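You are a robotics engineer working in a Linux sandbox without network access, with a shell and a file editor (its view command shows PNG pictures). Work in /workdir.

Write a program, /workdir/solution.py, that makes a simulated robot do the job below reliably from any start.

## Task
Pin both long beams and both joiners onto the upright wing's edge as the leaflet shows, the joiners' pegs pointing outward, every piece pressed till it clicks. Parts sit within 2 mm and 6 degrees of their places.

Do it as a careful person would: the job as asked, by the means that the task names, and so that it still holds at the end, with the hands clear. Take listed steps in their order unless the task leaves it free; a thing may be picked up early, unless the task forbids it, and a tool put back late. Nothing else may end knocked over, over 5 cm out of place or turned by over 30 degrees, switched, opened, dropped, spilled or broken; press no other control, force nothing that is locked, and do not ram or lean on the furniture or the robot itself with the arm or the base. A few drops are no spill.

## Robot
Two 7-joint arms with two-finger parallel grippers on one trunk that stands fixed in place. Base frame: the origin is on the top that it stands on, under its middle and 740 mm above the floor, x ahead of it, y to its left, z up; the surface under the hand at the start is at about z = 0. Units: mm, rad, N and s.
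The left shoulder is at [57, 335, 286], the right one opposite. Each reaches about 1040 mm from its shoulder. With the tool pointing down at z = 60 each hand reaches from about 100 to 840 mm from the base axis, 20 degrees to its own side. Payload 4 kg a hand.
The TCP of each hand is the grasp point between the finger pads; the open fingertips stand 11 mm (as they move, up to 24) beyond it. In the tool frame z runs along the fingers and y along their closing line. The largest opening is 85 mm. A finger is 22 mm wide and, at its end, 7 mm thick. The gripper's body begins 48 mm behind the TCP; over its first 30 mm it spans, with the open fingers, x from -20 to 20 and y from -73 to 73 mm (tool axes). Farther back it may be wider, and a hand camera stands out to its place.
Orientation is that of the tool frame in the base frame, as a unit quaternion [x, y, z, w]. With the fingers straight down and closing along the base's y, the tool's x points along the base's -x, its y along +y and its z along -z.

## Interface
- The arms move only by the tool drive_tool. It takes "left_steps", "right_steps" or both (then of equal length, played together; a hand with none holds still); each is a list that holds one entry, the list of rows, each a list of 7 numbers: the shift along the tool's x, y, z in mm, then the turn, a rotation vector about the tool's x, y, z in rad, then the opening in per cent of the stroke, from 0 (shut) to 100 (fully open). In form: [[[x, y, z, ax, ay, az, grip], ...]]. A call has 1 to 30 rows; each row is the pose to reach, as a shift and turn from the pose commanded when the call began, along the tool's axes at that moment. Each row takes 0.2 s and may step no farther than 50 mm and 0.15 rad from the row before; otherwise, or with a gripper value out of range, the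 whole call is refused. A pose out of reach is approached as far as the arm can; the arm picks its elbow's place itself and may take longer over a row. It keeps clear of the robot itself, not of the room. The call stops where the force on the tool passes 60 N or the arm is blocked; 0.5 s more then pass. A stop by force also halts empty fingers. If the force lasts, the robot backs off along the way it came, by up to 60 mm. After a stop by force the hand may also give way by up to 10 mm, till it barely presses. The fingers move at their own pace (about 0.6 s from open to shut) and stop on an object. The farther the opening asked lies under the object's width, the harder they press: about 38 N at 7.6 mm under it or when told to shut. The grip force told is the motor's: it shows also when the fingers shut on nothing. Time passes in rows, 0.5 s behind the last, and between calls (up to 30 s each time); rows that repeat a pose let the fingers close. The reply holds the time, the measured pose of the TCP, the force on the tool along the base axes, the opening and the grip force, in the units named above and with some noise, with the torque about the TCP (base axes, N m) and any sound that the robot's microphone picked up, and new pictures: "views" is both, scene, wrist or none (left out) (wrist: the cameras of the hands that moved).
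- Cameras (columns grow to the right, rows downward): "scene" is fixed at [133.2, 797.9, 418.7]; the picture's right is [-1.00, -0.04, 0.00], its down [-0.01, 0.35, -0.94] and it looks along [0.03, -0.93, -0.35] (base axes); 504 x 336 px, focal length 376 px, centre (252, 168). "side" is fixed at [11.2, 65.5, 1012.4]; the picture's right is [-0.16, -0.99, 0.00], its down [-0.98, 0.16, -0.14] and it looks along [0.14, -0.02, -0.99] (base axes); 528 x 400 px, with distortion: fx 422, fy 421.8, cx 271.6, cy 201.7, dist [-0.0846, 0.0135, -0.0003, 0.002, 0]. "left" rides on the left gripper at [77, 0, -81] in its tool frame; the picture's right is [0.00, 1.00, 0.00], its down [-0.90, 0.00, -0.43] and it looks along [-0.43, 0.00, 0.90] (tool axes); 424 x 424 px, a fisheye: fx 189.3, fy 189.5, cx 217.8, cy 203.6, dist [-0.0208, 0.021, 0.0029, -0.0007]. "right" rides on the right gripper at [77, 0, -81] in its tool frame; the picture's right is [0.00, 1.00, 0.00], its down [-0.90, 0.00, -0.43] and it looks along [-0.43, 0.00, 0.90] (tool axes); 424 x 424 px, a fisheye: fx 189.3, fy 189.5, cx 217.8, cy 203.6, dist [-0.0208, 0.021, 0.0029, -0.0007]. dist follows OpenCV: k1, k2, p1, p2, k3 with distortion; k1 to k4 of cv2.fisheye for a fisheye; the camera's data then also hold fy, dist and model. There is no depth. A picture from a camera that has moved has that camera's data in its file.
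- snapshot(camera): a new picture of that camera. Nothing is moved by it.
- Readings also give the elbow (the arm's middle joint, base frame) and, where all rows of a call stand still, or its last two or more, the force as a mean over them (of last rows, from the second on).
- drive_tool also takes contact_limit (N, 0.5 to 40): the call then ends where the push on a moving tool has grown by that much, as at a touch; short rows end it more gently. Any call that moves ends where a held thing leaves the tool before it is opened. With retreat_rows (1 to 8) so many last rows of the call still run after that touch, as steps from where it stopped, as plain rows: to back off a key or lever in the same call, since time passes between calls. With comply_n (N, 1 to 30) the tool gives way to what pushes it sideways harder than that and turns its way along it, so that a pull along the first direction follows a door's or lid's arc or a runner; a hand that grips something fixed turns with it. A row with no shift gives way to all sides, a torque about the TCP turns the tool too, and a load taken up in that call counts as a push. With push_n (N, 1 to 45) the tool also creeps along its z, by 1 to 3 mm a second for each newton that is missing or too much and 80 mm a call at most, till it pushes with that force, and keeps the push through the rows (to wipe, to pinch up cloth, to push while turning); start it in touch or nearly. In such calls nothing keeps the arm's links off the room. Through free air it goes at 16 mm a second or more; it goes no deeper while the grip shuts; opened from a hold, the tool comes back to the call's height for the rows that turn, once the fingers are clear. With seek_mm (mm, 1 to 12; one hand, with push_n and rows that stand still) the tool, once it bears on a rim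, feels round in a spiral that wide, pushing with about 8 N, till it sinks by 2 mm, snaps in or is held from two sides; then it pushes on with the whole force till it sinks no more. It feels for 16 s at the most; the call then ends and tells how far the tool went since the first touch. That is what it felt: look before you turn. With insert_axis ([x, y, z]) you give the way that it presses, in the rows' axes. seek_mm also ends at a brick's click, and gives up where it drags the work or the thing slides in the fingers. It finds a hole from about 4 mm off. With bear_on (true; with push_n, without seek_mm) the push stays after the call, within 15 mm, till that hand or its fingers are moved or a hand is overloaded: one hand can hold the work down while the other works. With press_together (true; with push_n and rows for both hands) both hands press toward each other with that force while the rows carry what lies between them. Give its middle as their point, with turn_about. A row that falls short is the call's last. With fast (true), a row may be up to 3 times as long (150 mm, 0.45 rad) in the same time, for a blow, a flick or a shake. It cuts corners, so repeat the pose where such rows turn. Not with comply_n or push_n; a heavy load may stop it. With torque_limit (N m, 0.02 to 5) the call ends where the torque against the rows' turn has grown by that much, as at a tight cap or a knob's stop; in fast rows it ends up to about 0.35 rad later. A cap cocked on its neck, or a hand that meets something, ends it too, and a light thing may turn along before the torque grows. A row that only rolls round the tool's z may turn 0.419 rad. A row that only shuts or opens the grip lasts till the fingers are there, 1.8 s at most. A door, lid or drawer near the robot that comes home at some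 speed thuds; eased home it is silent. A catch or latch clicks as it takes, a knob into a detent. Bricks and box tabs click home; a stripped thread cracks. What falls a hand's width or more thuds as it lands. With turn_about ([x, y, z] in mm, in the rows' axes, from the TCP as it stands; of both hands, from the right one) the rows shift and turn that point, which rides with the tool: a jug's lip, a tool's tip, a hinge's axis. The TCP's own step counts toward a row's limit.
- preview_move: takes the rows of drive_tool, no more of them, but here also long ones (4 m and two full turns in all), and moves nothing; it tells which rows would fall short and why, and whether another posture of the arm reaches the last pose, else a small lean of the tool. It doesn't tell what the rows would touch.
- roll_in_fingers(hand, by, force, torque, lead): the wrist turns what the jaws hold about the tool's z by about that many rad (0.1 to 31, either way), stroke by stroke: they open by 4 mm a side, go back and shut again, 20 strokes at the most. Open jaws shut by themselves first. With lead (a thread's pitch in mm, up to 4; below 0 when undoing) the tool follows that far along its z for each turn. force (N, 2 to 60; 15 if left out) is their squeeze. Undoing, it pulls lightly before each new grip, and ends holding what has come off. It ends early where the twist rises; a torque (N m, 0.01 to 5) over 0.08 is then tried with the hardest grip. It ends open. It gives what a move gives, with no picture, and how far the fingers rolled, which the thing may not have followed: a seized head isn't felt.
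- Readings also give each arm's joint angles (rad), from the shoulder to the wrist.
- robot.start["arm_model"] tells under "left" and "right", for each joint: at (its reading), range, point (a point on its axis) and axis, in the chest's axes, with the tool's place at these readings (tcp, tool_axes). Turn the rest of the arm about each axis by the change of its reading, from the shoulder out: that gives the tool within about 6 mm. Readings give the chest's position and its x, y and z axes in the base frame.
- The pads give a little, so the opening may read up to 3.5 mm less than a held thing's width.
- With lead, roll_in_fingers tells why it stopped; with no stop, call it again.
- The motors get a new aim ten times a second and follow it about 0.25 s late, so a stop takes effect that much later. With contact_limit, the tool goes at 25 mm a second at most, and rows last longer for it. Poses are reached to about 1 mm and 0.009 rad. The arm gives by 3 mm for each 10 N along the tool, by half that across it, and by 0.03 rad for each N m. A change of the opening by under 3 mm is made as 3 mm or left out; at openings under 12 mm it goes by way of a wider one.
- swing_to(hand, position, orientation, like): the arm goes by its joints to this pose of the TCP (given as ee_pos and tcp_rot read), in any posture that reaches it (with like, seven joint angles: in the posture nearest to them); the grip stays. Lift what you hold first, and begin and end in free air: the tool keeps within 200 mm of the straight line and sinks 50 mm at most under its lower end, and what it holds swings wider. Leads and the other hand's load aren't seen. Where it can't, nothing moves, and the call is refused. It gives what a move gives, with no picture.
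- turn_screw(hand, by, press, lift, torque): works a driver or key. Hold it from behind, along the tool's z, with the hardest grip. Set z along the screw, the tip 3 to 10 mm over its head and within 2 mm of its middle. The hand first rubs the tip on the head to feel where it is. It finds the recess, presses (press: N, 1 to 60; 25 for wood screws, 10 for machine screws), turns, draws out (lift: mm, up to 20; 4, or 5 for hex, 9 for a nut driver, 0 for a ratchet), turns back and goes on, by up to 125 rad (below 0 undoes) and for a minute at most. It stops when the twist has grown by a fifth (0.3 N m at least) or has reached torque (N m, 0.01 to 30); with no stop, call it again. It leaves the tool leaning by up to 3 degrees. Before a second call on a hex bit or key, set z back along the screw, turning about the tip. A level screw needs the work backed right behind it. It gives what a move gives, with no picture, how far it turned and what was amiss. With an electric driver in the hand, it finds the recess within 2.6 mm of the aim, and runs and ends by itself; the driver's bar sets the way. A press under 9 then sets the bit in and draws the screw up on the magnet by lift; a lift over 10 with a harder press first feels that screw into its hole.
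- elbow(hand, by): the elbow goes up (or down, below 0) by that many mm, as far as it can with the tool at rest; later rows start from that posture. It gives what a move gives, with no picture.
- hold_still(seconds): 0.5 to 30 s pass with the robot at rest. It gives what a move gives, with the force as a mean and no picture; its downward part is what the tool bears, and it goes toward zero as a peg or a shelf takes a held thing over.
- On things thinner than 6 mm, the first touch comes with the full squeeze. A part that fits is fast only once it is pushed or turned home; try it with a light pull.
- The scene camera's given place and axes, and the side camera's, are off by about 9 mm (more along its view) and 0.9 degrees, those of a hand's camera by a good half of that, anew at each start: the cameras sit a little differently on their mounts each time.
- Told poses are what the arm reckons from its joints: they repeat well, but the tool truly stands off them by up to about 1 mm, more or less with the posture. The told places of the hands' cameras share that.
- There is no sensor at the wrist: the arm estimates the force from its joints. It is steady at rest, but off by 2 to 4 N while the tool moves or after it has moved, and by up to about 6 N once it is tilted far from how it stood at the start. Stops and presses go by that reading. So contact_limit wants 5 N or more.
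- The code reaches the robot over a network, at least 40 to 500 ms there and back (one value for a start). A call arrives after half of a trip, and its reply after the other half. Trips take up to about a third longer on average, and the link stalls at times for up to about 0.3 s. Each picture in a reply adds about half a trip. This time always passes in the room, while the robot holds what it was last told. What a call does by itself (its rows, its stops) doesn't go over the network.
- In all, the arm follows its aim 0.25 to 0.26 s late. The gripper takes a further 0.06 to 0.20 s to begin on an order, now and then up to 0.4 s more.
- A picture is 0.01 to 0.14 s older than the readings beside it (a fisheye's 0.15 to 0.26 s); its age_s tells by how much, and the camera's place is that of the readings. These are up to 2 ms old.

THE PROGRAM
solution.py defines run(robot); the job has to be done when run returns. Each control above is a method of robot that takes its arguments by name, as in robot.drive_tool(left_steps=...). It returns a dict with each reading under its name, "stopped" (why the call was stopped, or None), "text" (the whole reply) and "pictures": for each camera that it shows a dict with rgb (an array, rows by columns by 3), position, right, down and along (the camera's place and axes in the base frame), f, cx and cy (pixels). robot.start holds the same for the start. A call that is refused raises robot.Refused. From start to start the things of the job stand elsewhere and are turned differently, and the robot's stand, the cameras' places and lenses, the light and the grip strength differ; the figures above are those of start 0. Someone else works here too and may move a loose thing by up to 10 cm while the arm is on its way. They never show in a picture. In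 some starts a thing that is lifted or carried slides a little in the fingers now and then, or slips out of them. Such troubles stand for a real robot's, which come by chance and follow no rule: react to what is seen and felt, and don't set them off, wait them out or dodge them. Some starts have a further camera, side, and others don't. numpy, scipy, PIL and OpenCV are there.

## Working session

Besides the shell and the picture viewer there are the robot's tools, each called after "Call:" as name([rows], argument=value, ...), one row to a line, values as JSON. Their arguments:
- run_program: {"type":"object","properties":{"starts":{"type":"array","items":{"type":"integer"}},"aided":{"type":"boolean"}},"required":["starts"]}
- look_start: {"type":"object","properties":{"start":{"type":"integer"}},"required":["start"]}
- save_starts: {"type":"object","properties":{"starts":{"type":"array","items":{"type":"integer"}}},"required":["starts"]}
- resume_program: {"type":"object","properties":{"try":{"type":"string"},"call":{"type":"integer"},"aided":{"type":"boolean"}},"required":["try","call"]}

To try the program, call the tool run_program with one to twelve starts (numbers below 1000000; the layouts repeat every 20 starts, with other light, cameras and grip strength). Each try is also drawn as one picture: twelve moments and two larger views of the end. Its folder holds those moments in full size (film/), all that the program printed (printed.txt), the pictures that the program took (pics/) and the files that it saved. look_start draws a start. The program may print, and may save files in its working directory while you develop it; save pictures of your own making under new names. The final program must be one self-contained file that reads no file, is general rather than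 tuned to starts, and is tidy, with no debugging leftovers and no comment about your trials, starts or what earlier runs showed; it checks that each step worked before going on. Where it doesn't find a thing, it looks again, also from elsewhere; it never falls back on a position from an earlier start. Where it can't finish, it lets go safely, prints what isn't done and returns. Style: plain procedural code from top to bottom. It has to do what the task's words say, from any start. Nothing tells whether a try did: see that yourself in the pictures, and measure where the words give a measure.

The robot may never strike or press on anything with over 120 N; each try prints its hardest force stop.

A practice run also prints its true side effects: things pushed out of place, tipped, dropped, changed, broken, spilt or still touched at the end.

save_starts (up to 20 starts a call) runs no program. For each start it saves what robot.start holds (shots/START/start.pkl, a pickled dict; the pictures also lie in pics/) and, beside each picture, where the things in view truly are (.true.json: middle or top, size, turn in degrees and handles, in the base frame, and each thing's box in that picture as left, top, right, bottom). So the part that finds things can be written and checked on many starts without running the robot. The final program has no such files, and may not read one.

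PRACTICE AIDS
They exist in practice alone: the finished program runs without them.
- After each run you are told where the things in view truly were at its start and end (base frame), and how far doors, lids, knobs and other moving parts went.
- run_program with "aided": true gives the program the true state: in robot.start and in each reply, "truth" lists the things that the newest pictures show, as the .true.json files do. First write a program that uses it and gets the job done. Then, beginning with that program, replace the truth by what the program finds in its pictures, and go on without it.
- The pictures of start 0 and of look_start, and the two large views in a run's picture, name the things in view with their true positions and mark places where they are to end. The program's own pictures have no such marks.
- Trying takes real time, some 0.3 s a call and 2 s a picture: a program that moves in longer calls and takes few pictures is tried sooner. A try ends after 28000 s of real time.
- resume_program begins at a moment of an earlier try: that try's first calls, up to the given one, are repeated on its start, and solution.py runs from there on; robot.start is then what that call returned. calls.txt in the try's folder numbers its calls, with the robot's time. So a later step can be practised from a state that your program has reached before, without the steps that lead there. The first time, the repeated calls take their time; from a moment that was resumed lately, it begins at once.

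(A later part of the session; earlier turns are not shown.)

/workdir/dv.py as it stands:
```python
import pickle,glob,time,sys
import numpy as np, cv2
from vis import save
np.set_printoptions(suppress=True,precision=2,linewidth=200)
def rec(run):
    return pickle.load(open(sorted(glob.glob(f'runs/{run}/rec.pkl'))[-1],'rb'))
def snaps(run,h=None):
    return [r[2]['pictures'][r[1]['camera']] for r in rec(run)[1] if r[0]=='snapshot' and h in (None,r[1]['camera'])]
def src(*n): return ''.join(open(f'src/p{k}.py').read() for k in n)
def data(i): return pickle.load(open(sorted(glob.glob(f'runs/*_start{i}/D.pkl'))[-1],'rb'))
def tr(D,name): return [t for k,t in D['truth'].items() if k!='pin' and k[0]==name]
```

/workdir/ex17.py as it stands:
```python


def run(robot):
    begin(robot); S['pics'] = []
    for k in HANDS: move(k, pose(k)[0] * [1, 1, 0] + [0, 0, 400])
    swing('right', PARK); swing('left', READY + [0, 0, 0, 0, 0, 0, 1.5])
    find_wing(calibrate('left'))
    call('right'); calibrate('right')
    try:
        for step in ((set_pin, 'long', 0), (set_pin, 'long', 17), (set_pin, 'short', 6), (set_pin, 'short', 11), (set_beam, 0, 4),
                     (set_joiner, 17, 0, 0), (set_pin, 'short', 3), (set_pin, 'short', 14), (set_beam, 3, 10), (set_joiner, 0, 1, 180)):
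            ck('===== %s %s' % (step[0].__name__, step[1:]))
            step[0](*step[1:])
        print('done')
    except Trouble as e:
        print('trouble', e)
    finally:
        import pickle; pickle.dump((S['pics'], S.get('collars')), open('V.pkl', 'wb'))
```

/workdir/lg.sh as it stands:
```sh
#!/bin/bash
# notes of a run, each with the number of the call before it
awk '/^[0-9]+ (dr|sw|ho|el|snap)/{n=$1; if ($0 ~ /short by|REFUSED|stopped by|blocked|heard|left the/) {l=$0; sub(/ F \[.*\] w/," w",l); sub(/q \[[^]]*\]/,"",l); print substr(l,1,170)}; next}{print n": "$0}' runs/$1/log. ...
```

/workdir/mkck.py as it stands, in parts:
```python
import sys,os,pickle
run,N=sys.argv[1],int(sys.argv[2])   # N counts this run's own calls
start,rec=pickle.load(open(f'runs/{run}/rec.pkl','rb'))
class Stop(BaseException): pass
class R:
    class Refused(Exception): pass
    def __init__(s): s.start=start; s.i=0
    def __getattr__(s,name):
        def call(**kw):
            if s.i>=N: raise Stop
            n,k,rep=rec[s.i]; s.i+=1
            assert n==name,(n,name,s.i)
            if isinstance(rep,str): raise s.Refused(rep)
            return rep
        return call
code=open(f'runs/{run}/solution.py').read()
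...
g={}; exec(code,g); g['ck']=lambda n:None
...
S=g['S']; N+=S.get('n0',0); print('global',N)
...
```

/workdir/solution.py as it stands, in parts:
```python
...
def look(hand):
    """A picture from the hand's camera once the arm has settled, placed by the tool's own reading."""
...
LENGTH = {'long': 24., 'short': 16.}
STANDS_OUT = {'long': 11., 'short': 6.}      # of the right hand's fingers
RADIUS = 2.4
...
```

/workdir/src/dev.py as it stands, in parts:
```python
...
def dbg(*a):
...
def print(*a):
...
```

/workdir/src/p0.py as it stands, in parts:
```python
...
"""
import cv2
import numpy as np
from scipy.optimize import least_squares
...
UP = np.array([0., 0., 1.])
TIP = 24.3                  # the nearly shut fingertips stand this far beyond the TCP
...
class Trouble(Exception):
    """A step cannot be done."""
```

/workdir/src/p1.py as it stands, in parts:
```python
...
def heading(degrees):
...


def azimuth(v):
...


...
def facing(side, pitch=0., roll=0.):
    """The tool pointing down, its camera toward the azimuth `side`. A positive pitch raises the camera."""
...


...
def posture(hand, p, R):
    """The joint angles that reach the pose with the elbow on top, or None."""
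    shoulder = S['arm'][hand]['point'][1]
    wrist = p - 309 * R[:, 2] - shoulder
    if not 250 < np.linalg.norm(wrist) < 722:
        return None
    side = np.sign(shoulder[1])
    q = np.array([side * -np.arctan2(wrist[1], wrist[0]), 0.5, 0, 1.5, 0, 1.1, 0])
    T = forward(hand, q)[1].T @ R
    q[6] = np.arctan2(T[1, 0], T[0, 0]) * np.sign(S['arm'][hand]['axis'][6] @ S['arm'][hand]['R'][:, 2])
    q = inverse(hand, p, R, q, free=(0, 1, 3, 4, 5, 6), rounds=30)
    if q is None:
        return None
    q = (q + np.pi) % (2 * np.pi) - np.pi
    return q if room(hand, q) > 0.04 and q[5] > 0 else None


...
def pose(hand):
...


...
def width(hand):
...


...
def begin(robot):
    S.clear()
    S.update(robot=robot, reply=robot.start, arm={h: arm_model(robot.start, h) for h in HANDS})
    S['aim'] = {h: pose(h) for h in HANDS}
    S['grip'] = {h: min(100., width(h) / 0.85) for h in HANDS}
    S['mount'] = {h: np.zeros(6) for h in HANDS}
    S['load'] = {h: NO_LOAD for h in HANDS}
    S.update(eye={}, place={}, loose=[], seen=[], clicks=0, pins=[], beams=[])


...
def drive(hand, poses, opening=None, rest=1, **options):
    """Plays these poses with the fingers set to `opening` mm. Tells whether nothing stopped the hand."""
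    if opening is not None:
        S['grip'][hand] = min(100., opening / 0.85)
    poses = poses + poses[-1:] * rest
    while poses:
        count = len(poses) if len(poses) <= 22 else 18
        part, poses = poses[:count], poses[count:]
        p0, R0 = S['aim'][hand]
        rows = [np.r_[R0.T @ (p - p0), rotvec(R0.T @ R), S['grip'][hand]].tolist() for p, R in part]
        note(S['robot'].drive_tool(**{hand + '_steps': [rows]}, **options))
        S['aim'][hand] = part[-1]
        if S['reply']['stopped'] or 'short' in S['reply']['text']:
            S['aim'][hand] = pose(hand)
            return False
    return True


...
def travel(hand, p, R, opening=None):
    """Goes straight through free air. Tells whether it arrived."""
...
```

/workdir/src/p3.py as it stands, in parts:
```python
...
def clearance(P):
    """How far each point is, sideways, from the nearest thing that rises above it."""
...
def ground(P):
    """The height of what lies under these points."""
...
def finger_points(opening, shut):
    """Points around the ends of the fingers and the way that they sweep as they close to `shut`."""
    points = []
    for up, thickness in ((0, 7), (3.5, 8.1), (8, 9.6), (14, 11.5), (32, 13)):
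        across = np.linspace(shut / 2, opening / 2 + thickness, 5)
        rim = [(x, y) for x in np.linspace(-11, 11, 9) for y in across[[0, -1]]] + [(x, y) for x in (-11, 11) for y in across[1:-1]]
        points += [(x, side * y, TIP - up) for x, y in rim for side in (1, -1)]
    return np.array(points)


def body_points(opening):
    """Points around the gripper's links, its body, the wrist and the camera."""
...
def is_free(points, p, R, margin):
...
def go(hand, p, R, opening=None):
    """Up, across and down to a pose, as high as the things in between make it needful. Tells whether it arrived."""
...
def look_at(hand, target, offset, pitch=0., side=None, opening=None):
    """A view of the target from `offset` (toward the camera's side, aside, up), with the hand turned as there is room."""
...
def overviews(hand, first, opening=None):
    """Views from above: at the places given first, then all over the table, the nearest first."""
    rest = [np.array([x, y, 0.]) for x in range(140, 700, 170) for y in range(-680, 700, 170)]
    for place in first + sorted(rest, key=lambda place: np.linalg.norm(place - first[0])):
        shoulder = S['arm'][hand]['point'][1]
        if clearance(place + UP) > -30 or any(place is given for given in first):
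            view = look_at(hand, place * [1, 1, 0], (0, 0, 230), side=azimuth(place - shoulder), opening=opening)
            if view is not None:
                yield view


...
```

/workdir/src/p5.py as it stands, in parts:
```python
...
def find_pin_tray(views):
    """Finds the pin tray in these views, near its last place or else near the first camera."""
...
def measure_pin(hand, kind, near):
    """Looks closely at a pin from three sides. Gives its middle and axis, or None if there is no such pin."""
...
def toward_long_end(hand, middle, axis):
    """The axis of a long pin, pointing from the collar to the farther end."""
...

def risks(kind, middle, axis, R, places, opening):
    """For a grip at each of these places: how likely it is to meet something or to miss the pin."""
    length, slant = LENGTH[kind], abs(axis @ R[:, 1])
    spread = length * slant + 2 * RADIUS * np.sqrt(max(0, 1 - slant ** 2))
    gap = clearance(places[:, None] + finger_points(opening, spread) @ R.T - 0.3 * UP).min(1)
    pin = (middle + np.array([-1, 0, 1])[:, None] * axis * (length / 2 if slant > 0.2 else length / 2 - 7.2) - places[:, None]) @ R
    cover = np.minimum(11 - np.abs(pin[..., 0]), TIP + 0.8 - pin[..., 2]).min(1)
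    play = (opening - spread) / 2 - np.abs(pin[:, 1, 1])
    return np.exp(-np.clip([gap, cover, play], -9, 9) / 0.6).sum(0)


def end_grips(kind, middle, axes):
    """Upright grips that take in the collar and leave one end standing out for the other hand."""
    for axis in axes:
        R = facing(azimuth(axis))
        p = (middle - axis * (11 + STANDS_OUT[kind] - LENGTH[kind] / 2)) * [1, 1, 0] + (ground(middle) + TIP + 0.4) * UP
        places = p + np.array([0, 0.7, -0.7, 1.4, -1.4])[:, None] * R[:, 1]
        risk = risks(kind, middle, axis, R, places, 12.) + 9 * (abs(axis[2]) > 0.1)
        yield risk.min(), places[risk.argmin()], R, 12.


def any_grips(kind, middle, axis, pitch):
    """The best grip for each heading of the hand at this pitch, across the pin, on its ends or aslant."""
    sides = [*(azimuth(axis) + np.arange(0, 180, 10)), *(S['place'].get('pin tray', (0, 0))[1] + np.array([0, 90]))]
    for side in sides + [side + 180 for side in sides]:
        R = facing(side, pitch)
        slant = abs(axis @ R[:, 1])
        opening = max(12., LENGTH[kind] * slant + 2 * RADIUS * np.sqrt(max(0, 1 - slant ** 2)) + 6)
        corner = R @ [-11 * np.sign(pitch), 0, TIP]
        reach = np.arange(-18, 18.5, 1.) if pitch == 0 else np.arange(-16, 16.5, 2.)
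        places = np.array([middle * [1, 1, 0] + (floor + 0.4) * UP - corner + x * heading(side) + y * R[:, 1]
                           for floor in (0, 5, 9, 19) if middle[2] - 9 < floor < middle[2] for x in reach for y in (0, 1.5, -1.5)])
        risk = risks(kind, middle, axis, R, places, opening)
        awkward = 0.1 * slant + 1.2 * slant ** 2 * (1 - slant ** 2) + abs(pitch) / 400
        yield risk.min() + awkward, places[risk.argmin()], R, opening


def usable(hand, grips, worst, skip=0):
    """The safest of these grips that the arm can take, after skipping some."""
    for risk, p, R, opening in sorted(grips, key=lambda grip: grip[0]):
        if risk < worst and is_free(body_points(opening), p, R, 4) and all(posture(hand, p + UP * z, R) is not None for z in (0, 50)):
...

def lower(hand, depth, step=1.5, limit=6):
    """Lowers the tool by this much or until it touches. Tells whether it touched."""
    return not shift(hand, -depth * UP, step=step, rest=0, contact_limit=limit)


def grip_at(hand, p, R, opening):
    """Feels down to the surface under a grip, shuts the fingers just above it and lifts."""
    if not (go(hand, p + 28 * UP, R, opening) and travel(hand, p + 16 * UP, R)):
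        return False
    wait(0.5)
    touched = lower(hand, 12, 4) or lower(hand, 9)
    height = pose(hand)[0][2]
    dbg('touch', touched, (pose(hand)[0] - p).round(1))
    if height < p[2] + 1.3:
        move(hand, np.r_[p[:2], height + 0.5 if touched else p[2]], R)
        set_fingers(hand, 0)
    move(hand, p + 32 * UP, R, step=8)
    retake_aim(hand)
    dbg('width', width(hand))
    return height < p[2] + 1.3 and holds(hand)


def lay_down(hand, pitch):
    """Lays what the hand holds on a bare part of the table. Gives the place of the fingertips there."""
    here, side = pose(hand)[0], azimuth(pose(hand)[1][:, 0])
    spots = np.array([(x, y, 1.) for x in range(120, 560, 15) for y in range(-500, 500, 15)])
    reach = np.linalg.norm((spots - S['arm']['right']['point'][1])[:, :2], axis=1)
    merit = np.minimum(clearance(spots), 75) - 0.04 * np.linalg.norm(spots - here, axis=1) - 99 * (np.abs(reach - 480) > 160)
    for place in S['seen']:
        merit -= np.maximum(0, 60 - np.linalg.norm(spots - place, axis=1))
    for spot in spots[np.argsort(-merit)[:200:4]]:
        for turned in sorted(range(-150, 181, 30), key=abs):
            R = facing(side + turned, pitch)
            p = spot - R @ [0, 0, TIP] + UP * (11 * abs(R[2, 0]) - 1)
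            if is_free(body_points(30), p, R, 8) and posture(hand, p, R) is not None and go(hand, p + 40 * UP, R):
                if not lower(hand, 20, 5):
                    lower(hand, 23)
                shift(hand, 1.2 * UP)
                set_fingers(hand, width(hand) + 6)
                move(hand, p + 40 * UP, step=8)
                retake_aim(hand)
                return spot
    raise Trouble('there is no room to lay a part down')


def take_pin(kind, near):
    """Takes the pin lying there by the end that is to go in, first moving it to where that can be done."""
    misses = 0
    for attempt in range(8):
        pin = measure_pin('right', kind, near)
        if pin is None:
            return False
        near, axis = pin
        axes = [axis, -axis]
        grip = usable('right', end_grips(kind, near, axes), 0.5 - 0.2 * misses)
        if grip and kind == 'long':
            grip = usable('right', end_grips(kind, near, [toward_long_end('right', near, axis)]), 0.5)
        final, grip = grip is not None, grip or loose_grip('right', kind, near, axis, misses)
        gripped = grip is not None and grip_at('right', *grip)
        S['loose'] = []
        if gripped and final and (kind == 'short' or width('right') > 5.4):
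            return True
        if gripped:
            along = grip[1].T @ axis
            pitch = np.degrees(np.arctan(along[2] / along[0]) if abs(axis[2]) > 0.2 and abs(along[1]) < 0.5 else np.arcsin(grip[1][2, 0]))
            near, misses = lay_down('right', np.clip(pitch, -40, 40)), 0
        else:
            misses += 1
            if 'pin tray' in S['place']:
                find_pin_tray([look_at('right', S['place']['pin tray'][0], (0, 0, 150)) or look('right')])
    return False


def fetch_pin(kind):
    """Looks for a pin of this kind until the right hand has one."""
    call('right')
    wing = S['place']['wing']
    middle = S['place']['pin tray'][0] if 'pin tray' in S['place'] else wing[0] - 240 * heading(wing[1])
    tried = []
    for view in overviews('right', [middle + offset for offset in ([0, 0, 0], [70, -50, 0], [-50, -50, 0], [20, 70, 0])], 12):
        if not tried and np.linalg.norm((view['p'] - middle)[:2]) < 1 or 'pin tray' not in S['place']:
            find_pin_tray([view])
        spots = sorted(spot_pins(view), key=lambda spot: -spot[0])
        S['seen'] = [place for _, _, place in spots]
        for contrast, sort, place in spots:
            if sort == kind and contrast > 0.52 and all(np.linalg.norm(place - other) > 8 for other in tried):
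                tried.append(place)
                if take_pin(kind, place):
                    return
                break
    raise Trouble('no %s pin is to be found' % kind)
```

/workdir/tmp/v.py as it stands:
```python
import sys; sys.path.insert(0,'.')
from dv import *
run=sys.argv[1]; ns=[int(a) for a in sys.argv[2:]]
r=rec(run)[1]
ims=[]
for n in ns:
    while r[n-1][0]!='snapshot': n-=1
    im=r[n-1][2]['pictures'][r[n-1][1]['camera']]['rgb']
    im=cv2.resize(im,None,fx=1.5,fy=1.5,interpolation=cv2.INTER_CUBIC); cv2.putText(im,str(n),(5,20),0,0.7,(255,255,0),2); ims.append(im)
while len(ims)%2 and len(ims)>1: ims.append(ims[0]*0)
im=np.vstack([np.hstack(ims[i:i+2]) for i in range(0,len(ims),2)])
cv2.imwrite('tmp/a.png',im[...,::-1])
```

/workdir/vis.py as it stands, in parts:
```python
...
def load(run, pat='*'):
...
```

View /workdir/tmp/a.png

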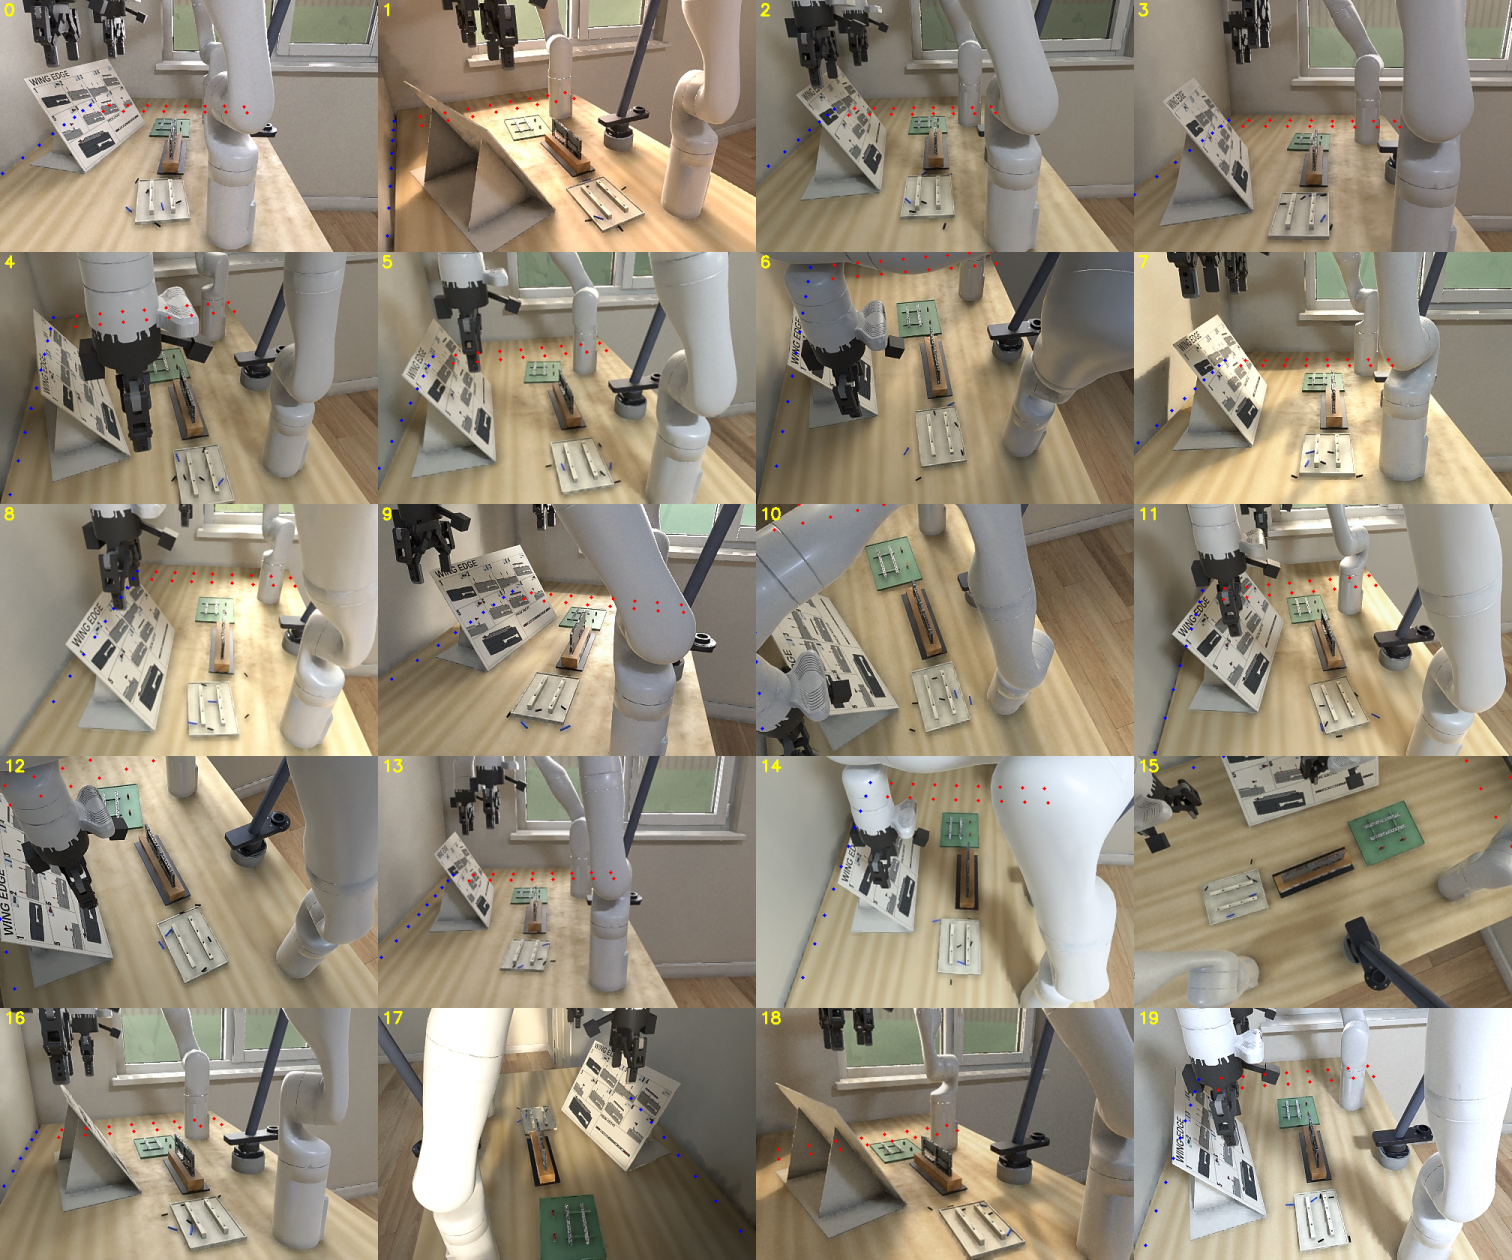

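```bash
cd /workdir && python - <<'E'
import re
def sub(f,a,b):
    s=open(f).read(); assert s.count(a)==1,(f,a,s.count(a)); open(f,'w').write(s.replace(a,b))
sub('src/p3.py',"((0, 7), (3.5, 8.1), (8, 9.6), (14, 11.5), (32, 13))","((0, 7), (3.5, 9.2), (7, 11.5), (14, 12.5), (32, 13))")
sub('src/p3.py',"for x in range(140, 700, 170) for y in range(-680, 700, 170)]","for x in (150, 330) for y in range(-340, 341, 170)]")
sub('src/p3.py',"""        shoulder = S['arm'][hand]['point'][1]
        if clearance(place + UP) > -30 or any(place is given for given in first):
            view = look_at(hand, place * [1, 1, 0], (0, 0, 230), side=azimuth(place - shoulder), opening=opening)
            if view is not None:
                yield view
""","""        view = look_at(hand, place * [1, 1, 0], (0, 0, 230), side=azimuth(place - S['arm'][hand]['point'][1]), opening=opening)
        if view is not None:
            yield view
""")
s=open('src/p5.py').read()
a=s.index('def risks('); b=s.index('def lower(')
s=s[:a]+'''def risks(kind, middle, axis, R, places, opening):
    """For a grip at each of these places: how likely it is to meet something or to miss the pin."""
    length, slant = LENGTH[kind], abs(axis @ R[:, 1])
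    spread = length * slant + 2 * RADIUS * np.sqrt(max(0, 1 - slant ** 2))
    gap = clearance(places[:, None] + finger_points(opening, spread) @ R.T - 0.3 * UP).min(1)
    pin = (middle + np.array([-1, 0, 1])[:, None] * axis * (length / 2 if slant > 0.2 else length / 2 - 7.2) - places[:, None]) @ R
    cover = np.minimum(11 - np.abs(pin[..., 0]), TIP + 0.8 - pin[..., 2]).min(1)
    play = (opening - spread) / 2 - np.abs(pin[:, 1, 1])
    return np.exp(-np.clip([gap, play, cover], -9, 9) / 0.6)


def end_grips(kind, middle, axes):
    """Upright grips that take in the collar and leave one end standing out for the other hand."""
    for axis in axes:
        R = facing(azimuth(axis))
        p = (middle - axis * (11 + STANDS_OUT[kind] - LENGTH[kind] / 2)) * [1, 1, 0] + (ground(middle) + TIP + 0.4) * UP
        places = p + np.array([0, 0.7, -0.7, 1.4, -1.4])[:, None] * R[:, 1]
        risk = risks(kind, middle, axis, R, places, 12.)[:2].sum(0) + 9 * (abs(axis[2]) > 0.1)
        yield risk.min(), places[risk.argmin()], R, 12.


def any_grips(kind, middle, axis, pitch):
    """The best grip for each heading of the hand at this pitch, across the pin, on its ends or aslant."""
    sides = [*(azimuth(axis) + np.arange(0, 180, 10)), *(S['place'].get('pin tray', (0, 0))[1] + np.array([0, 90]))]
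    for side in sides + [side + 180 for side in sides]:
        R = facing(side, pitch)
        slant = abs(axis @ R[:, 1])
        opening = max(12., LENGTH[kind] * slant + 2 * RADIUS * np.sqrt(max(0, 1 - slant ** 2)) + 6)
        corner = R @ [-11 * np.sign(pitch), 0, TIP]
        reach = np.arange(-18, 18.5, 1.) if pitch == 0 else np.arange(-16, 16.5, 2.)
        places = np.array([middle * [1, 1, 0] + (floor + 0.4) * UP - corner + x * heading(side) + y * R[:, 1]
                           for floor in (0, 5, 9, 14, 19, 38) if middle[2] - 9 < floor < middle[2] + 1 for x in reach for y in (0, 1.5, -1.5)])
        if len(places):
            risk = risks(kind, middle, axis, R, places, opening).sum(0)
            awkward = 0.1 * slant + 1.2 * slant ** 2 * (1 - slant ** 2) + abs(pitch) / 400
            yield risk.min() + awkward, places[risk.argmin()], R, opening


def usable(hand, grips, worst, failed):
    """Those of the grips that the arm can take, the safest first. Grips like the failed ones count as risky."""
    grips = [(risk + sum(np.exp(20 * (abs(R[:, 1] @ Q[:, 1]) - 1)) for Q in failed), p, R, opening) for risk, p, R, opening in grips]
    for risk, p, R, opening in sorted(grips, key=lambda grip: grip[0]):
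        if risk < worst and is_free(body_points(opening), p, R, 6) and all(posture(hand, p + UP * z, R) is not None for z in (0, 50)):
            dbg('grip risk %.2f side %.0f pitch %.0f open %.0f' % (risk, azimuth(R[:, 0]), np.degrees(np.arcsin(R[2, 0])), opening), p.round(1))
            yield p, R, opening


def loose_grips(hand, kind, middle, axis, failed):
    grips = []
    for pitches, worst in (((0,), 0.2), ((20, -20), 0.35), ((40, -40), 30)):
        grips += [grip for pitch in pitches for grip in any_grips(kind, middle, axis, pitch)]
        yield from usable(hand, grips, worst, failed)


def approach(hand, grips):
    """Goes to just above the first of these grips that it can get to, and gives that one."""
    for p, R, opening in islice(grips, 5):
        if go(hand, p + 28 * UP, R, opening) and travel(hand, p + 16 * UP, R):
            return p, R
    return None


'''+s[b:]
open('src/p5.py','w').write(s)
sub('src/p5.py','''def grip_at(hand, p, R, opening):
    """Feels down to the surface under a grip, shuts the fingers just above it and lifts."""
    if not (go(hand, p + 28 * UP, R, opening) and travel(hand, p + 16 * UP, R)):
        return False
''','''def grip_at(hand, p, R):
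    """Feels down to the surface under a grip, shuts the fingers just above it and lifts."""
''')
s=open('src/p5.py').read()
a=s.index('def take_pin('); b=s.index('def fetch_pin(')
s=s[:a]+'''def take_pin(kind, near):
    """Takes the pin lying there by the end that is to go in, first moving it to where that can be done."""
    failed = []
    for attempt in range(8):
        pin = measure_pin('right', kind, near)
        if pin is None:
            return False
        near, axis = pin
        axes = [axis, -axis]
        if kind == 'long' and any(usable('right', end_grips(kind, near, axes), 0.3, failed)):
            axes = [toward_long_end('right', near, axis)]
        final = approach('right', usable('right', end_grips(kind, near, axes), 0.3, failed))
        grip = final or approach('right', loose_grips('right', kind, near, axis, failed))
        S['loose'] = []
        if grip is None:
            return False
        if not grip_at('right', *grip):
            failed.append(grip[1])
            if 'pin tray' in S['place']:
                find_pin_tray([look_at('right', S['place']['pin tray'][0], (0, 0, 150)) or look('right')])
        elif final and (kind == 'short' or width('right') > 5.4):
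            return True
        else:
            along = grip[1].T @ axis
            pitch = np.degrees(np.arctan(along[2] / along[0]) if abs(axis[2]) > 0.2 and abs(along[1]) < 0.5 else np.arcsin(grip[1][2, 0]))
            near, failed = lay_down('right', np.clip(pitch, -40, 40)), []
    return False


'''+s[b:]
open('src/p5.py','w').write(s)
sub('src/p5.py',"for x in range(120, 560, 15) for y in range(-500, 500, 15)]","for x in range(120, 480, 15) for y in range(-420, 421, 15)]")
sub('src/p0.py',"import cv2\n","from itertools import islice\n\nimport cv2\n")
sub('src/p1.py',"""        if S['reply']['stopped'] or 'short' in S['reply']['text']:
""","""        S['bumps'] += any(word in (S['reply']['stopped'] or '') for word in ('passed its limit', 'blocked'))
        if S['bumps'] > 2:
            S['aim'][hand], S['bumps'] = pose(hand), 0
            raise Trouble('the %s arm keeps meeting something' % hand)
        if S['reply']['stopped'] or 'short' in S['reply']['text']:
""")
sub('src/p1.py',"clicks=0,","clicks=0, bumps=0,")
E
grep -n "class\|reps" mkck.py | head -3; python - <<'E'
import pickle
st,r=pickle.load(open('/workdir/runs/030_start4/rec.pkl','rb'))
for n in (788,798): print(r[n-1][2]['stopped'])
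E
cat src/p[0-7].py ex17.py src/dev.py > solution.py
```

```text
4:class Stop(BaseException): pass
5:class R:
6:    class Refused(Exception): pass
stopped in row 8 (right hand): the force on the tool passed its limit at 65 N (the readings are from after the stop); the commanded pose is now the measured one
stopped in row 5 (right hand): the arm was blocked (hand on something outside); the commanded pose is now the measured one
```

Call:
run_program(starts=[0,1,3,4], aided=true)

```text
start 0: the program ran to its end; ended at 1325 s after 832 calls; force stops 0; side effects: none; picture: runs/031_start0/film.png
truly, at the start (base frame, mm): long pin middle [204.0, 258.0, 8.0], turned -167.0 degrees; long pin middle [282.0, 265.0, 3.0], turned 53.0 degrees; short pin middle [167.0, 239.0, 8.0], turned 142.0 degrees; short pin middle [208.0, 314.0, 3.0], turned -134.0 degrees; long beam middle [227.0, -260.0, 16.0], turned -90.0 degrees; long beam middle [267.0, -260.0, 16.0], turned -90.0 degrees; joiner middle [190.0, -226.0, 16.0], turned -90.0 degrees; joiner middle [190.0, -296.0, 16.0], turned -90.0 degrees; wing leaflet middle [485.0, -117.0, 133.0], turned -104.0 degrees; upright wing middle [200.0, -10.0, 58.0], turned -90.0 degrees; slotted holder middle [200.0, -10.0, 19.0], turned -90.0 degrees; pin tray middle [210.0, 221.0, 10.0], turned -81.0 degrees; beam tray middle [230.0, -260.0, 7.0], turned -90.0 degrees
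truly, at the end (base frame, mm): long pin middle [200.0, -74.0, 105.0], turned -162.0 degrees; short pin middle [200.0, -50.0, 110.0], turned 76.0 degrees; long beam middle [200.0, 6.0, 106.0], turned -90.0 degrees; long beam middle [200.0, -18.0, 114.0], turned -90.0 degrees; joiner middle [200.0, 66.0, 114.0], turned 90.0 degrees; joiner middle [200.0, -78.0, 106.0], turned -90.0 degrees; upright wing middle [200.0, -10.0, 58.0], turned -90.0 degrees; slotted holder middle [200.0, -10.0, 19.0], turned -90.0 degrees; pin tray middle [210.0, 222.0, 10.0], turned -81.0 degrees; wing leaflet middle [485.0, -117.0, 133.0], turned -104.0 degrees; beam tray middle [230.0, -260.0, 7.0], turned -90.0 degrees
done

start 1: the program ran to its end; ended at 461 s after 292 calls; force stops 0; side effects: none; picture: runs/031_start1/film.png
truly, at the start (base frame, mm): long pin middle [210.0, 135.0, 3.0], turned -106.0 degrees; long pin middle [266.0, 277.0, 8.0], turned 49.0 degrees; short pin middle [141.0, 212.0, 3.0], turned -73.0 degrees; long beam middle [226.0, -271.0, 16.0], turned -97.0 degrees; long beam middle [266.0, -275.0, 16.0], turned -97.0 degrees; joiner middle [193.0, -233.0, 16.0], turned -96.0 degrees; joiner middle [186.0, -303.0, 16.0], turned -96.0 degrees; wing leaflet middle [490.0, 32.0, 133.0], turned -73.0 degrees; beam tray middle [229.0, -271.0, 7.0], turned -96.0 degrees; upright wing middle [200.0, -10.0, 58.0], turned -90.0 degrees; pin tray middle [220.0, 230.0, 10.0], turned -90.0 degrees; slotted holder middle [200.0, -10.0, 19.0], turned -90.0 degrees
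truly, at the end (base frame, mm): long pin middle [213.0, 128.0, 3.0], turned 52.0 degrees; long pin middle [200.0, 62.0, 107.0], turned 19.0 degrees; short pin middle [288.0, 270.0, 3.0], turned -102.0 degrees; short pin middle [238.0, 332.0, 3.0], turned 173.0 degrees; short pin middle [233.0, 174.0, 8.0], turned -82.0 degrees; long beam middle [226.0, -271.0, 16.0], turned -97.0 degrees; long beam middle [266.0, -275.0, 16.0], turned -97.0 degrees; joiner middle [193.0, -233.0, 16.0], turned -96.0 degrees; joiner middle [186.0, -303.0, 16.0], turned -96.0 degrees; beam tray middle [229.0, -271.0, 7.0], turned -96.0 degrees; upright wing middle [200.0, -10.0, 58.0], turned -90.0 degrees; slotted holder middle [200.0, -10.0, 19.0], turned -90.0 degrees; wing leaflet middle [490.0, 32.0, 133.0], turned -73.0 degrees
trouble no long pin is to be found

start 3: the program ran to its end; ended at 1923 s after 1207 calls; force stops 0; side effects: none; picture: runs/031_start3/film.png
truly, at the start (base frame, mm): long pin middle [248.0, 108.0, 8.0], turned -67.0 degrees; long pin middle [223.0, 205.0, 8.0], turned -21.0 degrees; short pin middle [206.0, 228.0, 3.0], turned 143.0 degrees; short pin middle [273.0, 121.0, 8.0], turned -18.0 degrees; short pin middle [223.0, 108.0, 8.0], turned 68.0 degrees; short pin middle [317.0, 149.0, 8.0], turned -92.0 degrees; long beam middle [275.0, -307.0, 16.0], turned -93.0 degrees; long beam middle [315.0, -309.0, 16.0], turned -93.0 degrees; joiner middle [240.0, -271.0, 16.0], turned -93.0 degrees; joiner middle [237.0, -341.0, 16.0], turned -93.0 degrees; wing leaflet middle [534.0, 0.0, 133.0], turned -73.0 degrees; upright wing middle [250.0, -60.0, 58.0], turned -90.0 degrees; pin tray middle [270.0, 180.0,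 10.0], turned -90.0 degrees; beam tray middle [279.0, -307.0, 7.0], turned -93.0 degrees; slotted holder middle [250.0, -60.0, 19.0], turned -90.0 degrees
truly, at the end (base frame, mm): long pin middle [250.0, -124.0, 105.0], turned -49.0 degrees; long pin middle [250.0, 12.0, 105.0], turned 109.0 degrees; short pin middle [250.0, -100.0, 110.0], turned 152.0 degrees; long beam middle [250.0, -68.0, 114.0], turned -90.0 degrees; long beam middle [250.0, -44.0, 106.0], turned -90.0 degrees; joiner middle [250.0, 17.0, 114.0], turned 90.0 degrees; joiner middle [250.0, -128.0, 106.0], turned -89.0 degrees; upright wing middle [250.0, -60.0, 58.0], turned -90.0 degrees; slotted holder middle [250.0, -60.0, 19.0], turned -90.0 degrees; pin tray middle [178.0, 184.0, 10.0], turned -93.0 degrees; wing leaflet middle [534.0, 0.0, 133.0], turned -73.0 degrees; beam tray middle [279.0, -307.0, 7.0], turned -93.0 degrees
done

start 4: the program ran to its end; ended at 1815 s after 1238 calls; force stops 0; side effects: none; picture: runs/031_start4/film.png
truly, at the start (base frame, mm): long pin middle [310.0, 265.0, 8.0], turned 7.0 degrees; long pin middle [225.0, 359.0, 8.0], turned -50.0 degrees; long beam middle [276.0, -160.0, 16.0], turned -90.0 degrees; long beam middle [316.0, -160.0, 16.0], turned -90.0 degrees; joiner middle [240.0, -126.0, 16.0], turned -90.0 degrees; joiner middle [240.0, -196.0, 16.0], turned -90.0 degrees; wing leaflet middle [561.0, 43.0, 133.0], turned -79.0 degrees; upright wing middle [250.0, 90.0, 58.0], turned -90.0 degrees; slotted holder middle [250.0, 90.0, 19.0], turned -90.0 degrees; beam tray middle [280.0, -160.0, 7.0], turned -90.0 degrees; pin tray middle [262.0, 326.0, 10.0], turned -93.0 degrees
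truly, at the end (base frame, mm): long pin middle [250.0, 26.0, 106.0], turned 49.0 degrees; long pin middle [250.0, 162.0, 105.0], turned 73.0 degrees; short pin middle [250.0, 50.0, 110.0], turned -101.0 degrees; long beam middle [250.0, 82.0, 114.0], turned -90.0 degrees; long beam middle [250.0, 106.0, 106.0], turned -90.0 degrees; joiner middle [250.0, 167.0, 114.0], turned 90.0 degrees; joiner middle [250.0, 22.0, 106.0], turned -89.0 degrees; upright wing middle [250.0, 90.0, 58.0], turned -90.0 degrees; slotted holder middle [250.0, 90.0, 19.0], turned -90.0 degrees; pin tray middle [260.0, 326.0, 10.0], turned -94.0 degrees; wing leaflet middle [561.0, 43.0, 133.0], turned -79.0 degrees; beam tray middle [280.0, -160.0, 7.0], turned -90.0 degrees
done
```

```bash
cd /workdir && ./lg.sh 031_start1 | cut -c1-170; echo; ./lg.sh 031_start0 | grep -v "grip risk\|collar\|: pin \|: width" | cut -c1-150
```

```text
39: wing [199.06980963 -5.00060922 102. ] -90 0.7817028
68: CK ===== set_pin ('long',0) 68
71: tray (array([219.65995102,229.96989198,19. ]),(-90.2)) 0.8649424
82: pin long [210.3 135.1 -0.7] [-0.79 0.24 -0.57] 0.81 [([210,135,3],-106,93)]
94: pin long [265.5 277.5 7.9] [-0.63 0.77 -0.05] 0.98 [([266,277,8],49,93)]
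94: grip risk 0.50 side 180 pitch 0 open 28 [263.5 277.5 29.7]
99: touch True [-0.1 -0.1 -1. ]
102: width 5.9
117: pin long [313.3 -74.2 2.3] [ 0.99 -0.02 0.12] 0.92 [([313,-75,3],100,93)]
117: grip risk 0.00 side -1 pitch 0 open 12 [303.3 -74. 24.7]
120: collar 0.192 53
123: collar 0.419 53
123: grip risk 0.00 side 179 pitch 0 open 12 [323.3 -74.3 24.7]
128: touch True [-0. -0.1 -0.5]
131: width 6.5
140: meet True [-0.3 -0.3 3.5]
142: both 4.9 5.9
151: in hand [-0.4 1.4] 0.77 [13.2 -0.1] -1.5 0.92 4.9
163: edge [ 0.2 -0.6 0. ] [199.3 -5.6 102. ] -90 0.8
163: slid [1.8 0. 0. ] 0.31
169: down (0,0) True 5.4 [ 0.6 -0. 5.4] [ 2.1 0.2 -0.4] 4.9
177 drL 295 2 [199.8,61.5,132] w 4.9 q heard: snap
177: pushed -1 [ 0.5 -0. 0.5] [ 0.7 -2.2 5.5] 4.9
180: CK ===== set_pin ('long',17) 180
199: pin long [209.3 135. 1.6] [-0.95 0.24 -0.19] 0.9 [([210,135,3],-106,93)]
199: grip risk 0.51 side 86 pitch -20 open 30 [209.4 137. 27. ]
206: touch True [ 0.7 -0.1 -1.2]
209 drR 348 6 [208.5,136.6,44.2] w 0 q stopped in row 3 (right hand): the held thing left the tool; the commanded pose is now the measured one
209: width 0
213: tray (array([220.15995102,238.36989198,19. ]),(-88.7)) 0.89355
224: pin long [213. 127.4 3.2] [-0.74 0.66 0.11] 0.96 [([213,128,3],52,93)]
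236: pin long [213. 127.5 2. ] [-0.73 0.66 0.16] 0.97 [([213,128,3],52,93)]
253 drR 409 8 [173.9,250,145.3] w 11.9 right hand out of reach,approached as far as the arm can: row 7 (row 7: the arm would meet the other arm; short by 16 mm a
254 drR 410 2 [174,249.8,145.8] w 11.9 q right hand out of reach,approached as far as the arm can: row 1 (row 1: the arm would meet the other arm; short by 16 mm
255 drR 411 2 [174,249.8,145.8] w 11.9 q right hand out of reach,approached as far as the arm can: row 1 (row 1: the arm would meet the other arm; short by 16 mm
256 drR 412 4 [174,249.8,145.7] w 11.9 q right hand out of reach,approached as far as the arm can: row 1 (row 1: the arm would meet the other arm; short by 7 mm 
257 drR 413 4 [174,249.8,145.8] w 11.9 q right hand out of reach,approached as far as the arm can: row 1 (row 1: the arm would meet the other arm; short by 7 mm 
258 drR 414 4 [174,249.8,145.8] w 11.9 q right hand out of reach,approached as far as the arm can: row 1 (row 1: the arm would meet the other arm; short by 7 mm 
259 drR 414 6 [174,249.8,145.8] w 11.9 q right hand out of reach,approached as far as the arm can: row 1 (row 1: the arm would meet the other arm; short by 8 mm 
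260 drR 415 6 [174,249.8,145.8] w 11.9 q right hand out of reach,approached as far as the arm can: row 1 (row 1: the arm would meet the other arm; short by 8 mm 
261 drR 416 6 [174,249.8,145.8] w 11.9 q right hand out of reach,approached as far as the arm can: row 1 (row 1: the arm would meet the other arm; short by 8 mm 
262 drR 417 8 [174,249.8,145.8] w 11.9 right hand out of reach,approached as far as the arm can: row 1 (row 1: the arm would meet the other arm; short by 9 mm an
263 drR 418 8 [174,249.8,145.7] w 11.9 right hand out of reach,approached as far as the arm can: row 1 (row 1: the arm would meet the other arm; short by 9 mm an
264 drR 419 8 [174,249.8,145.8] w 11.9 right hand out of reach,approached as far as the arm can: row 1 (row 1: the arm would meet the other arm; short by 9 mm an
292: ## trouble no long pin is to be found

38: wing [199.93019037 -5.25060922 102. ] -89.75 0.7801965
67: CK ===== set_pin ('long',0) 67
70: tray (array([210.48451702,221.18807968,19. ]),(-81.4)) 0.81373584
84: touch True [ 0.2 0.1 -1.2]
113: touch False [ 0.1 0.4 -0.5]
125: meet True [-0.5 -0.5 1. ]
127: both 4.8 6.4
136: in hand [0. 0.9] 0.88 [13. -0.7] 0 0.97 4.8
146: edge [0.1 0.2 0. ] [200. -5.1 102. ] -89.8 0.77
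146: slid [ 0.4 -0.4 0. ] 0.35
152: down (0,0) True 5 [ 0. -0.2 5. ] [1.2 0.2 0.1] 4.8
160 drL 265 2 [200.2,62.7,132.5] w 4.8 q heard: snap
160: pushed -1.4 [ 0.3 -0.9 1.2] [0.5 0.8 4.7] 4.8
163: CK ===== set_pin ('long',17) 163
171: tray (array([210.48451702,221.68807968,19. ]),(-81.2)) 0.8598263
192: touch True [ 0.1 -0.3 -1.5]
223: touch True [ 0.6 0.3 -0.7]
235: meet True [0.7 0.2 3.1]
237: both 4.8 6.4
246: in hand [-0.1 0.8] 0.88 [12.4 0.6] 0 0.94 4.8
257: edge [-0.3 0.1 0. ] [199.7 -5. 102. ] -89.8 0.79
257: slid [2. 0. 0.] 0.1
263: down (0,0) True 4.8 [ 0.2 -0.3 4.8] [ 1.2 0.1 -0.2] 4.8
273 drL 458 2 [199.9,-74.2,130.4] w 4.8 q heard: snap
273: pushed -3.2 [ 0. -0.6 -0.3] [1.5 1.3 5.7] 4.8
276: CK ===== set_pin ('short',6) 276
283: tray (array([210.28451702,221.98807968,19. ]),(-81.2)) 0.8501854
297: touch True [ 0. -0.2 -0.9]
320: touch True [-0.2 -0.2 -0.6]
334: meet True [-0.4 -0.2 2.4]
336: both 4.8 5.9
345: in hand [0.2 0.8] 0.88 [ 8.6 -0.1] 0 0.97 4.8
355: edge [0.2 0. 0. ] [199.9 -5. 102. ] -89.8 0.76
355: slid [ 3. -0.4 0. ] 0.09
361: down (0,0) True 6.1 [ 0.4 -0.6 6.1] [0.7 0. 1.9] 4.8
370 drL 621 2 [200.4,14.3,127.3] w 4.8 q heard: snap
370: pushed -1.1 [ 0.5 -0.8 0.4] [ 0.9 -1.7 4.5] 4.8
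373: CK ===== set_pin ('short',11) 373
394: touch True [ 0.1 0.3 -0.8]
417: touch True [-0.1 -0.2 -0.6]
429: meet True [-0.5 0.3 2.8]
431: both 4.8 5.9
440: in hand [0.2 1.1] 0.88 [10.6 0. ] 0 0.96 4.8
450: edge [-0.1 0.2 0. ] [199.8 -4.9 102. ] -89.6 0.73
450: slid [ 2.6 -0.4 0. ] 0.09
456: down (0,0) False 0 [-0.1 -0.5 1.4] [1.7 0. 3.4] 4.8
463 drL 780 2 [200.2,-25.6,129] w 4.8 q heard: snap
463: pushed -5.6 [ 0.2 -0.7 0.1] [ 2.2 1.9 13.3] 4.8
466: CK ===== set_beam (0,4) 466
469: rough [ 226.5 -259.7 20. ] -90 0.58
472: beam [ 226.4 -258.9 20. ] -90.4 0.78 [(B[227,-260,16],-90,0)]
493: edge [-0.2 0. 0. ] [199.6 -4.9 102. ] -89.8 0.67
493: in hand [ 23.7 -0.5 -21.8] 0 0.45 [array([25.3,-0.2,21.9])]
493: in hand [ 25. -0.3 -13.8] 0 0.43 [array([25.3,-0.2,21.9])]
493: in hand [ 24.4 -0.5 -17.8] 0 0.51 [array([25.3,-0.2,21.9])]
497: down (0,0) False -0 [ 0.1 -0.2 1. ] [1.6 1.4 2.7] 7.3
508 drL 837 2 [200.1,31.1,127.3] w 7.3 q heard: snap
508: pushed -8.8 [ 0.6 -0.5 -0.5] [ 1. 4.7 22.8] 7.3
511: CK ===== set_joiner (17,0,0) 511
514: rough [ 189.7 -291.3 20. ] -90 0.81
517: joiner [ 189.8 -291.1 20. ] -90.2 0.91 [(J[190,-296,16],-90,0)]
533: edge [ 0.3 -0.8 0. ] [199.9 -5.6 110. ] -89.9 0.57
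533: slid [1.2 0.2 0. ] 0.49
533: in hand [array([ 5.4,0.5,21.7])]
537: down (0,0) True 15 [-0.2 -0.6 15. ] [1.3 0.9 0.2] 7.3
541: down (0.9,0) True 15 [ 0.7 -1. 15. ] [ 0.8 0.6 -0.4] 7.3
545: down (-0.9,0) True 14.9 [ 0.1 1.1 14.9] [ 1.5 1.2 -0.4] 7.3
549: down (0,0.8) True 1.7 [-1.2 0.3 1.7] [1.6 0.8 0.3] 7.3
558 drL 905 2 [199.3,-73.1,127.8] w 7.3 q heard: snap
558: pushed -5.5 [-0.7 0.5 0. ] [ 2. 4.1 14.6] 7.3
561: CK ===== set_pin ('short',3) 561
582: touch True [ 0.5 0.2 -0.8]
605: touch True [-0.6 0.1 -0.5]
617: meet True [-1. 0.4 4.6]
619: both 4.8 6.4
628: in hand [0.2 0.9] 0.87 [10.4 0.1] 0 0.97 4.8
639: edge [-0.1 0.2 0. ] [199.8 -5.5 110. ] -89.9 0.58
639: slid [5.8 0.4 0. ] 0.24
643: down (0,0) False 0.1 [-0.3 -0.2 1.5] [1.2 0.8 2. ] 4.8
648 drL 1054 2 [200,38.1,137] w 4.8 q heard: snap
648: pushed -3.9 [ 0.2 -0.3 0.3] [ 1. 0.1 10. ] 4.8
651: CK ===== set_pin ('short',14) 651
672: touch True [ 0.5 0.2 -0.6]
695: touch True [ 0.2 -0.4 -0.5]
707: meet True [-0.3 0.2 2.4]
709: both 4.8 5.9
718: in hand [0.1 0.8] 0.88 [10.7 -1.3] 0 0.96 4.8
729: edge [0.2 0.6 0. ] [200. -4.9 110. ] -89.9 0.55
729: slid [7.4 0.4 0. ] 0.3
733: down (0,0) True 7.9 [-1.1 -0.4 7.9] [1.7 0.9 0.7] 4.8
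737: down (0.9,0) True 6.3 [ 0.4 -0.8 6.3] [0.8 1. 1.5] 4.8
747 drL 1213 2 [201.3,-48.3,137.3] w 4.8 q heard: snap
747: pushed -1.7 [ 1.3 -0.7 0.3] [ 1. -1.7 4.1] 4.8
750: CK ===== set_beam (3,10) 750
753: rough [ 266.9 -259.6 20. ] -90 0.54
756: beam [ 266.4 -259.3 20. ] -90.4 0.79 [(B[267,-260,16],-90,0)]
777: edge [-0.1 -0.1 0. ] [199.9 -5. 110. ] -89.6 0.6
777: in hand [ -0.8 -0.3 -21.8] 0 0.29 [array([ 1.3,-0.6,21.8])]
777: in hand [ 1.6 -0.3 -13.8] 0 0.28 [array([ 1.3,-0.6,21.8])]
777: in hand [ 0.5 -0.3 -17.8] 0 0.31 [array([ 1.3,-0.6,21.8])]
781: down (0,0) False 0.1 [ 0.1 -0.7 1.5] [0.7 0.4 2.5] 7.3
791 drL 1268 2 [200.2,-17.1,135.8] w 7.3 q heard: snap
791: pushed -7.9 [ 0.2 -0.6 0. ] [-0.3 3.7 19.8] 7.3
794: CK ===== set_joiner (0,1,180) 794
797: rough [ 190.9 -221.3 20. ] -90 0.83
800: joiner [ 189.8 -221.5 20. ] -90.2 0.9 [(J[190,-226,16],-90,0)]
815: edge [-0.2 -0.6 0. ] [199.8 -5.6 118. ] -89.6 0.69
815: slid [ 0.4 -0.2 0. ] 0.46
815: in hand [array([ 4.9,0.2,22.1])]
820: down (0,0) True 1.3 [-0.1 -0.5 1.3] [ 0. 0.6 -0.8] 7.3
829 drL 1320 2 [200.1,61.8,135.8] w 7.3 q heard: snap
829: pushed -5.9 [ 0.7 -0.6 0. ] [ 0.8 2.8 13.9] 7.3
832: ## done
```

```bash
cd /workdir && cat mkck.py; python - <<'E'
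import json,glob
f=glob.glob('/workdir/shots/1/**/*side*.true.json',recursive=True) or glob.glob('/workdir/shots/1/**/*scene*.true.json',recursive=True)
d=json.load(open(f[0]))
for t in (d if isinstance(d,list) else d['things']): print({k:v for k,v in t.items() if k!='box'})
E
python tmp/v.py 031_start1 79 82 221 224
```

```text
import sys,os,pickle
run,N=sys.argv[1],int(sys.argv[2])   # N counts this run's own calls
start,rec=pickle.load(open(f'runs/{run}/rec.pkl','rb'))
class Stop(BaseException): pass
class R:
    class Refused(Exception): pass
    def __init__(s): s.start=start; s.i=0
    def __getattr__(s,name):
        def call(**kw):
            if s.i>=N: raise Stop
            n,k,rep=rec[s.i]; s.i+=1
            assert n==name,(n,name,s.i)
            if isinstance(rep,str): raise s.Refused(rep)
            return rep
        return call
code=open(f'runs/{run}/solution.py').read()
os.makedirs('tmp/rp',exist_ok=True); os.chdir('tmp/rp')
g={}; exec(code,g); g['ck']=lambda n:None
try: g['_run'](R())
except Stop: pass
S=g['S']; N+=S.get('n0',0); print('global',N)
pickle.dump(({k: v for k, v in S.items() if k not in ('robot', 'pics', 'collars', 'views')}, N), open(f'/workdir/runs/{run}/ck_{N}.pkl','wb'))
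print(S['place'])
{'name': 'long pin', 'centre': [210.0, 135.0, 3.0], 'size': [6.0, 6.0, 24.0], 'yaw': -106.0, 'tilt': 93, 'foot_top_z': [-2.0, 8.0]}
{'name': 'long pin', 'centre': [266.0, 277.0, 8.0], 'size': [6.0, 6.0, 24.0], 'yaw': 49.0, 'tilt': 93, 'foot_top_z': [3.0, 12.0]}
{'name': 'short pin', 'centre': [141.0, 212.0, 3.0], 'size': [6.0, 6.0, 16.0], 'yaw': -73.0, 'tilt': 96, 'foot_top_z': [-2.0, 8.0]}
{'name': 'long beam', 'centre': [226.0, -271.0, 16.0], 'size': [119.0, 7.0, 8.0], 'yaw': -97.0, 'tilt': 0, 'foot_top_z': [12.0, 20.0]}
{'name': 'long beam', 'centre': [266.0, -275.0, 16.0], 'size': [119.0, 7.0, 8.0], 'yaw': -97.0, 'tilt': 0, 'foot_top_z': [12.0, 20.0]}
{'name': 'joiner', 'centre': [193.0, -233.0, 16.0], 'size': [16.0, 7.0, 8.0], 'yaw': -96.0, 'tilt': 0, 'foot_top_z': [12.0, 20.0]}
{'name': 'joiner', 'centre': [186.0, -303.0, 16.0], 'size': [16.0, 7.0, 8.0], 'yaw': -96.0, 'tilt': 0, 'foot_top_z': [12.0, 20.0]}
{'name': 'wing leaflet', 'centre': [490.0, 32.0, 133.0], 'size': [420.0, 193.0, 265.0], 'yaw': -73.0, 'tilt': 0, 'foot_top_z': [0.0, 265.0]}
{'name': 'beam tray', 'centre': [229.0, -271.0, 7.0], 'size': [190.0, 150.0, 14.0], 'yaw': -96.0, 'tilt': 0, 'foot_top_z': [0.0, 14.0]}
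{'name': 'upright wing', 'centre': [200.0, -10.0, 58.0], 'size': [183.0, 8.0, 88.0], 'yaw': -90.0, 'tilt': 0, 'foot_top_z': [14.0, 102.0]}
{'name': 'pin tray', 'centre': [220.0, 230.0, 10.0], 'size': [170.0, 120.0, 19.0], 'yaw': -90.0, 'tilt': 0, 'foot_top_z': [0.0, 19.0]}
{'name': 'slotted holder', 'centre': [200.0, -10.0, 19.0], 'size': [232.0, 76.0, 38.0], 'yaw': -90.0, 'tilt': 0, 'foot_top_z': [0.0, 38.0]}
```

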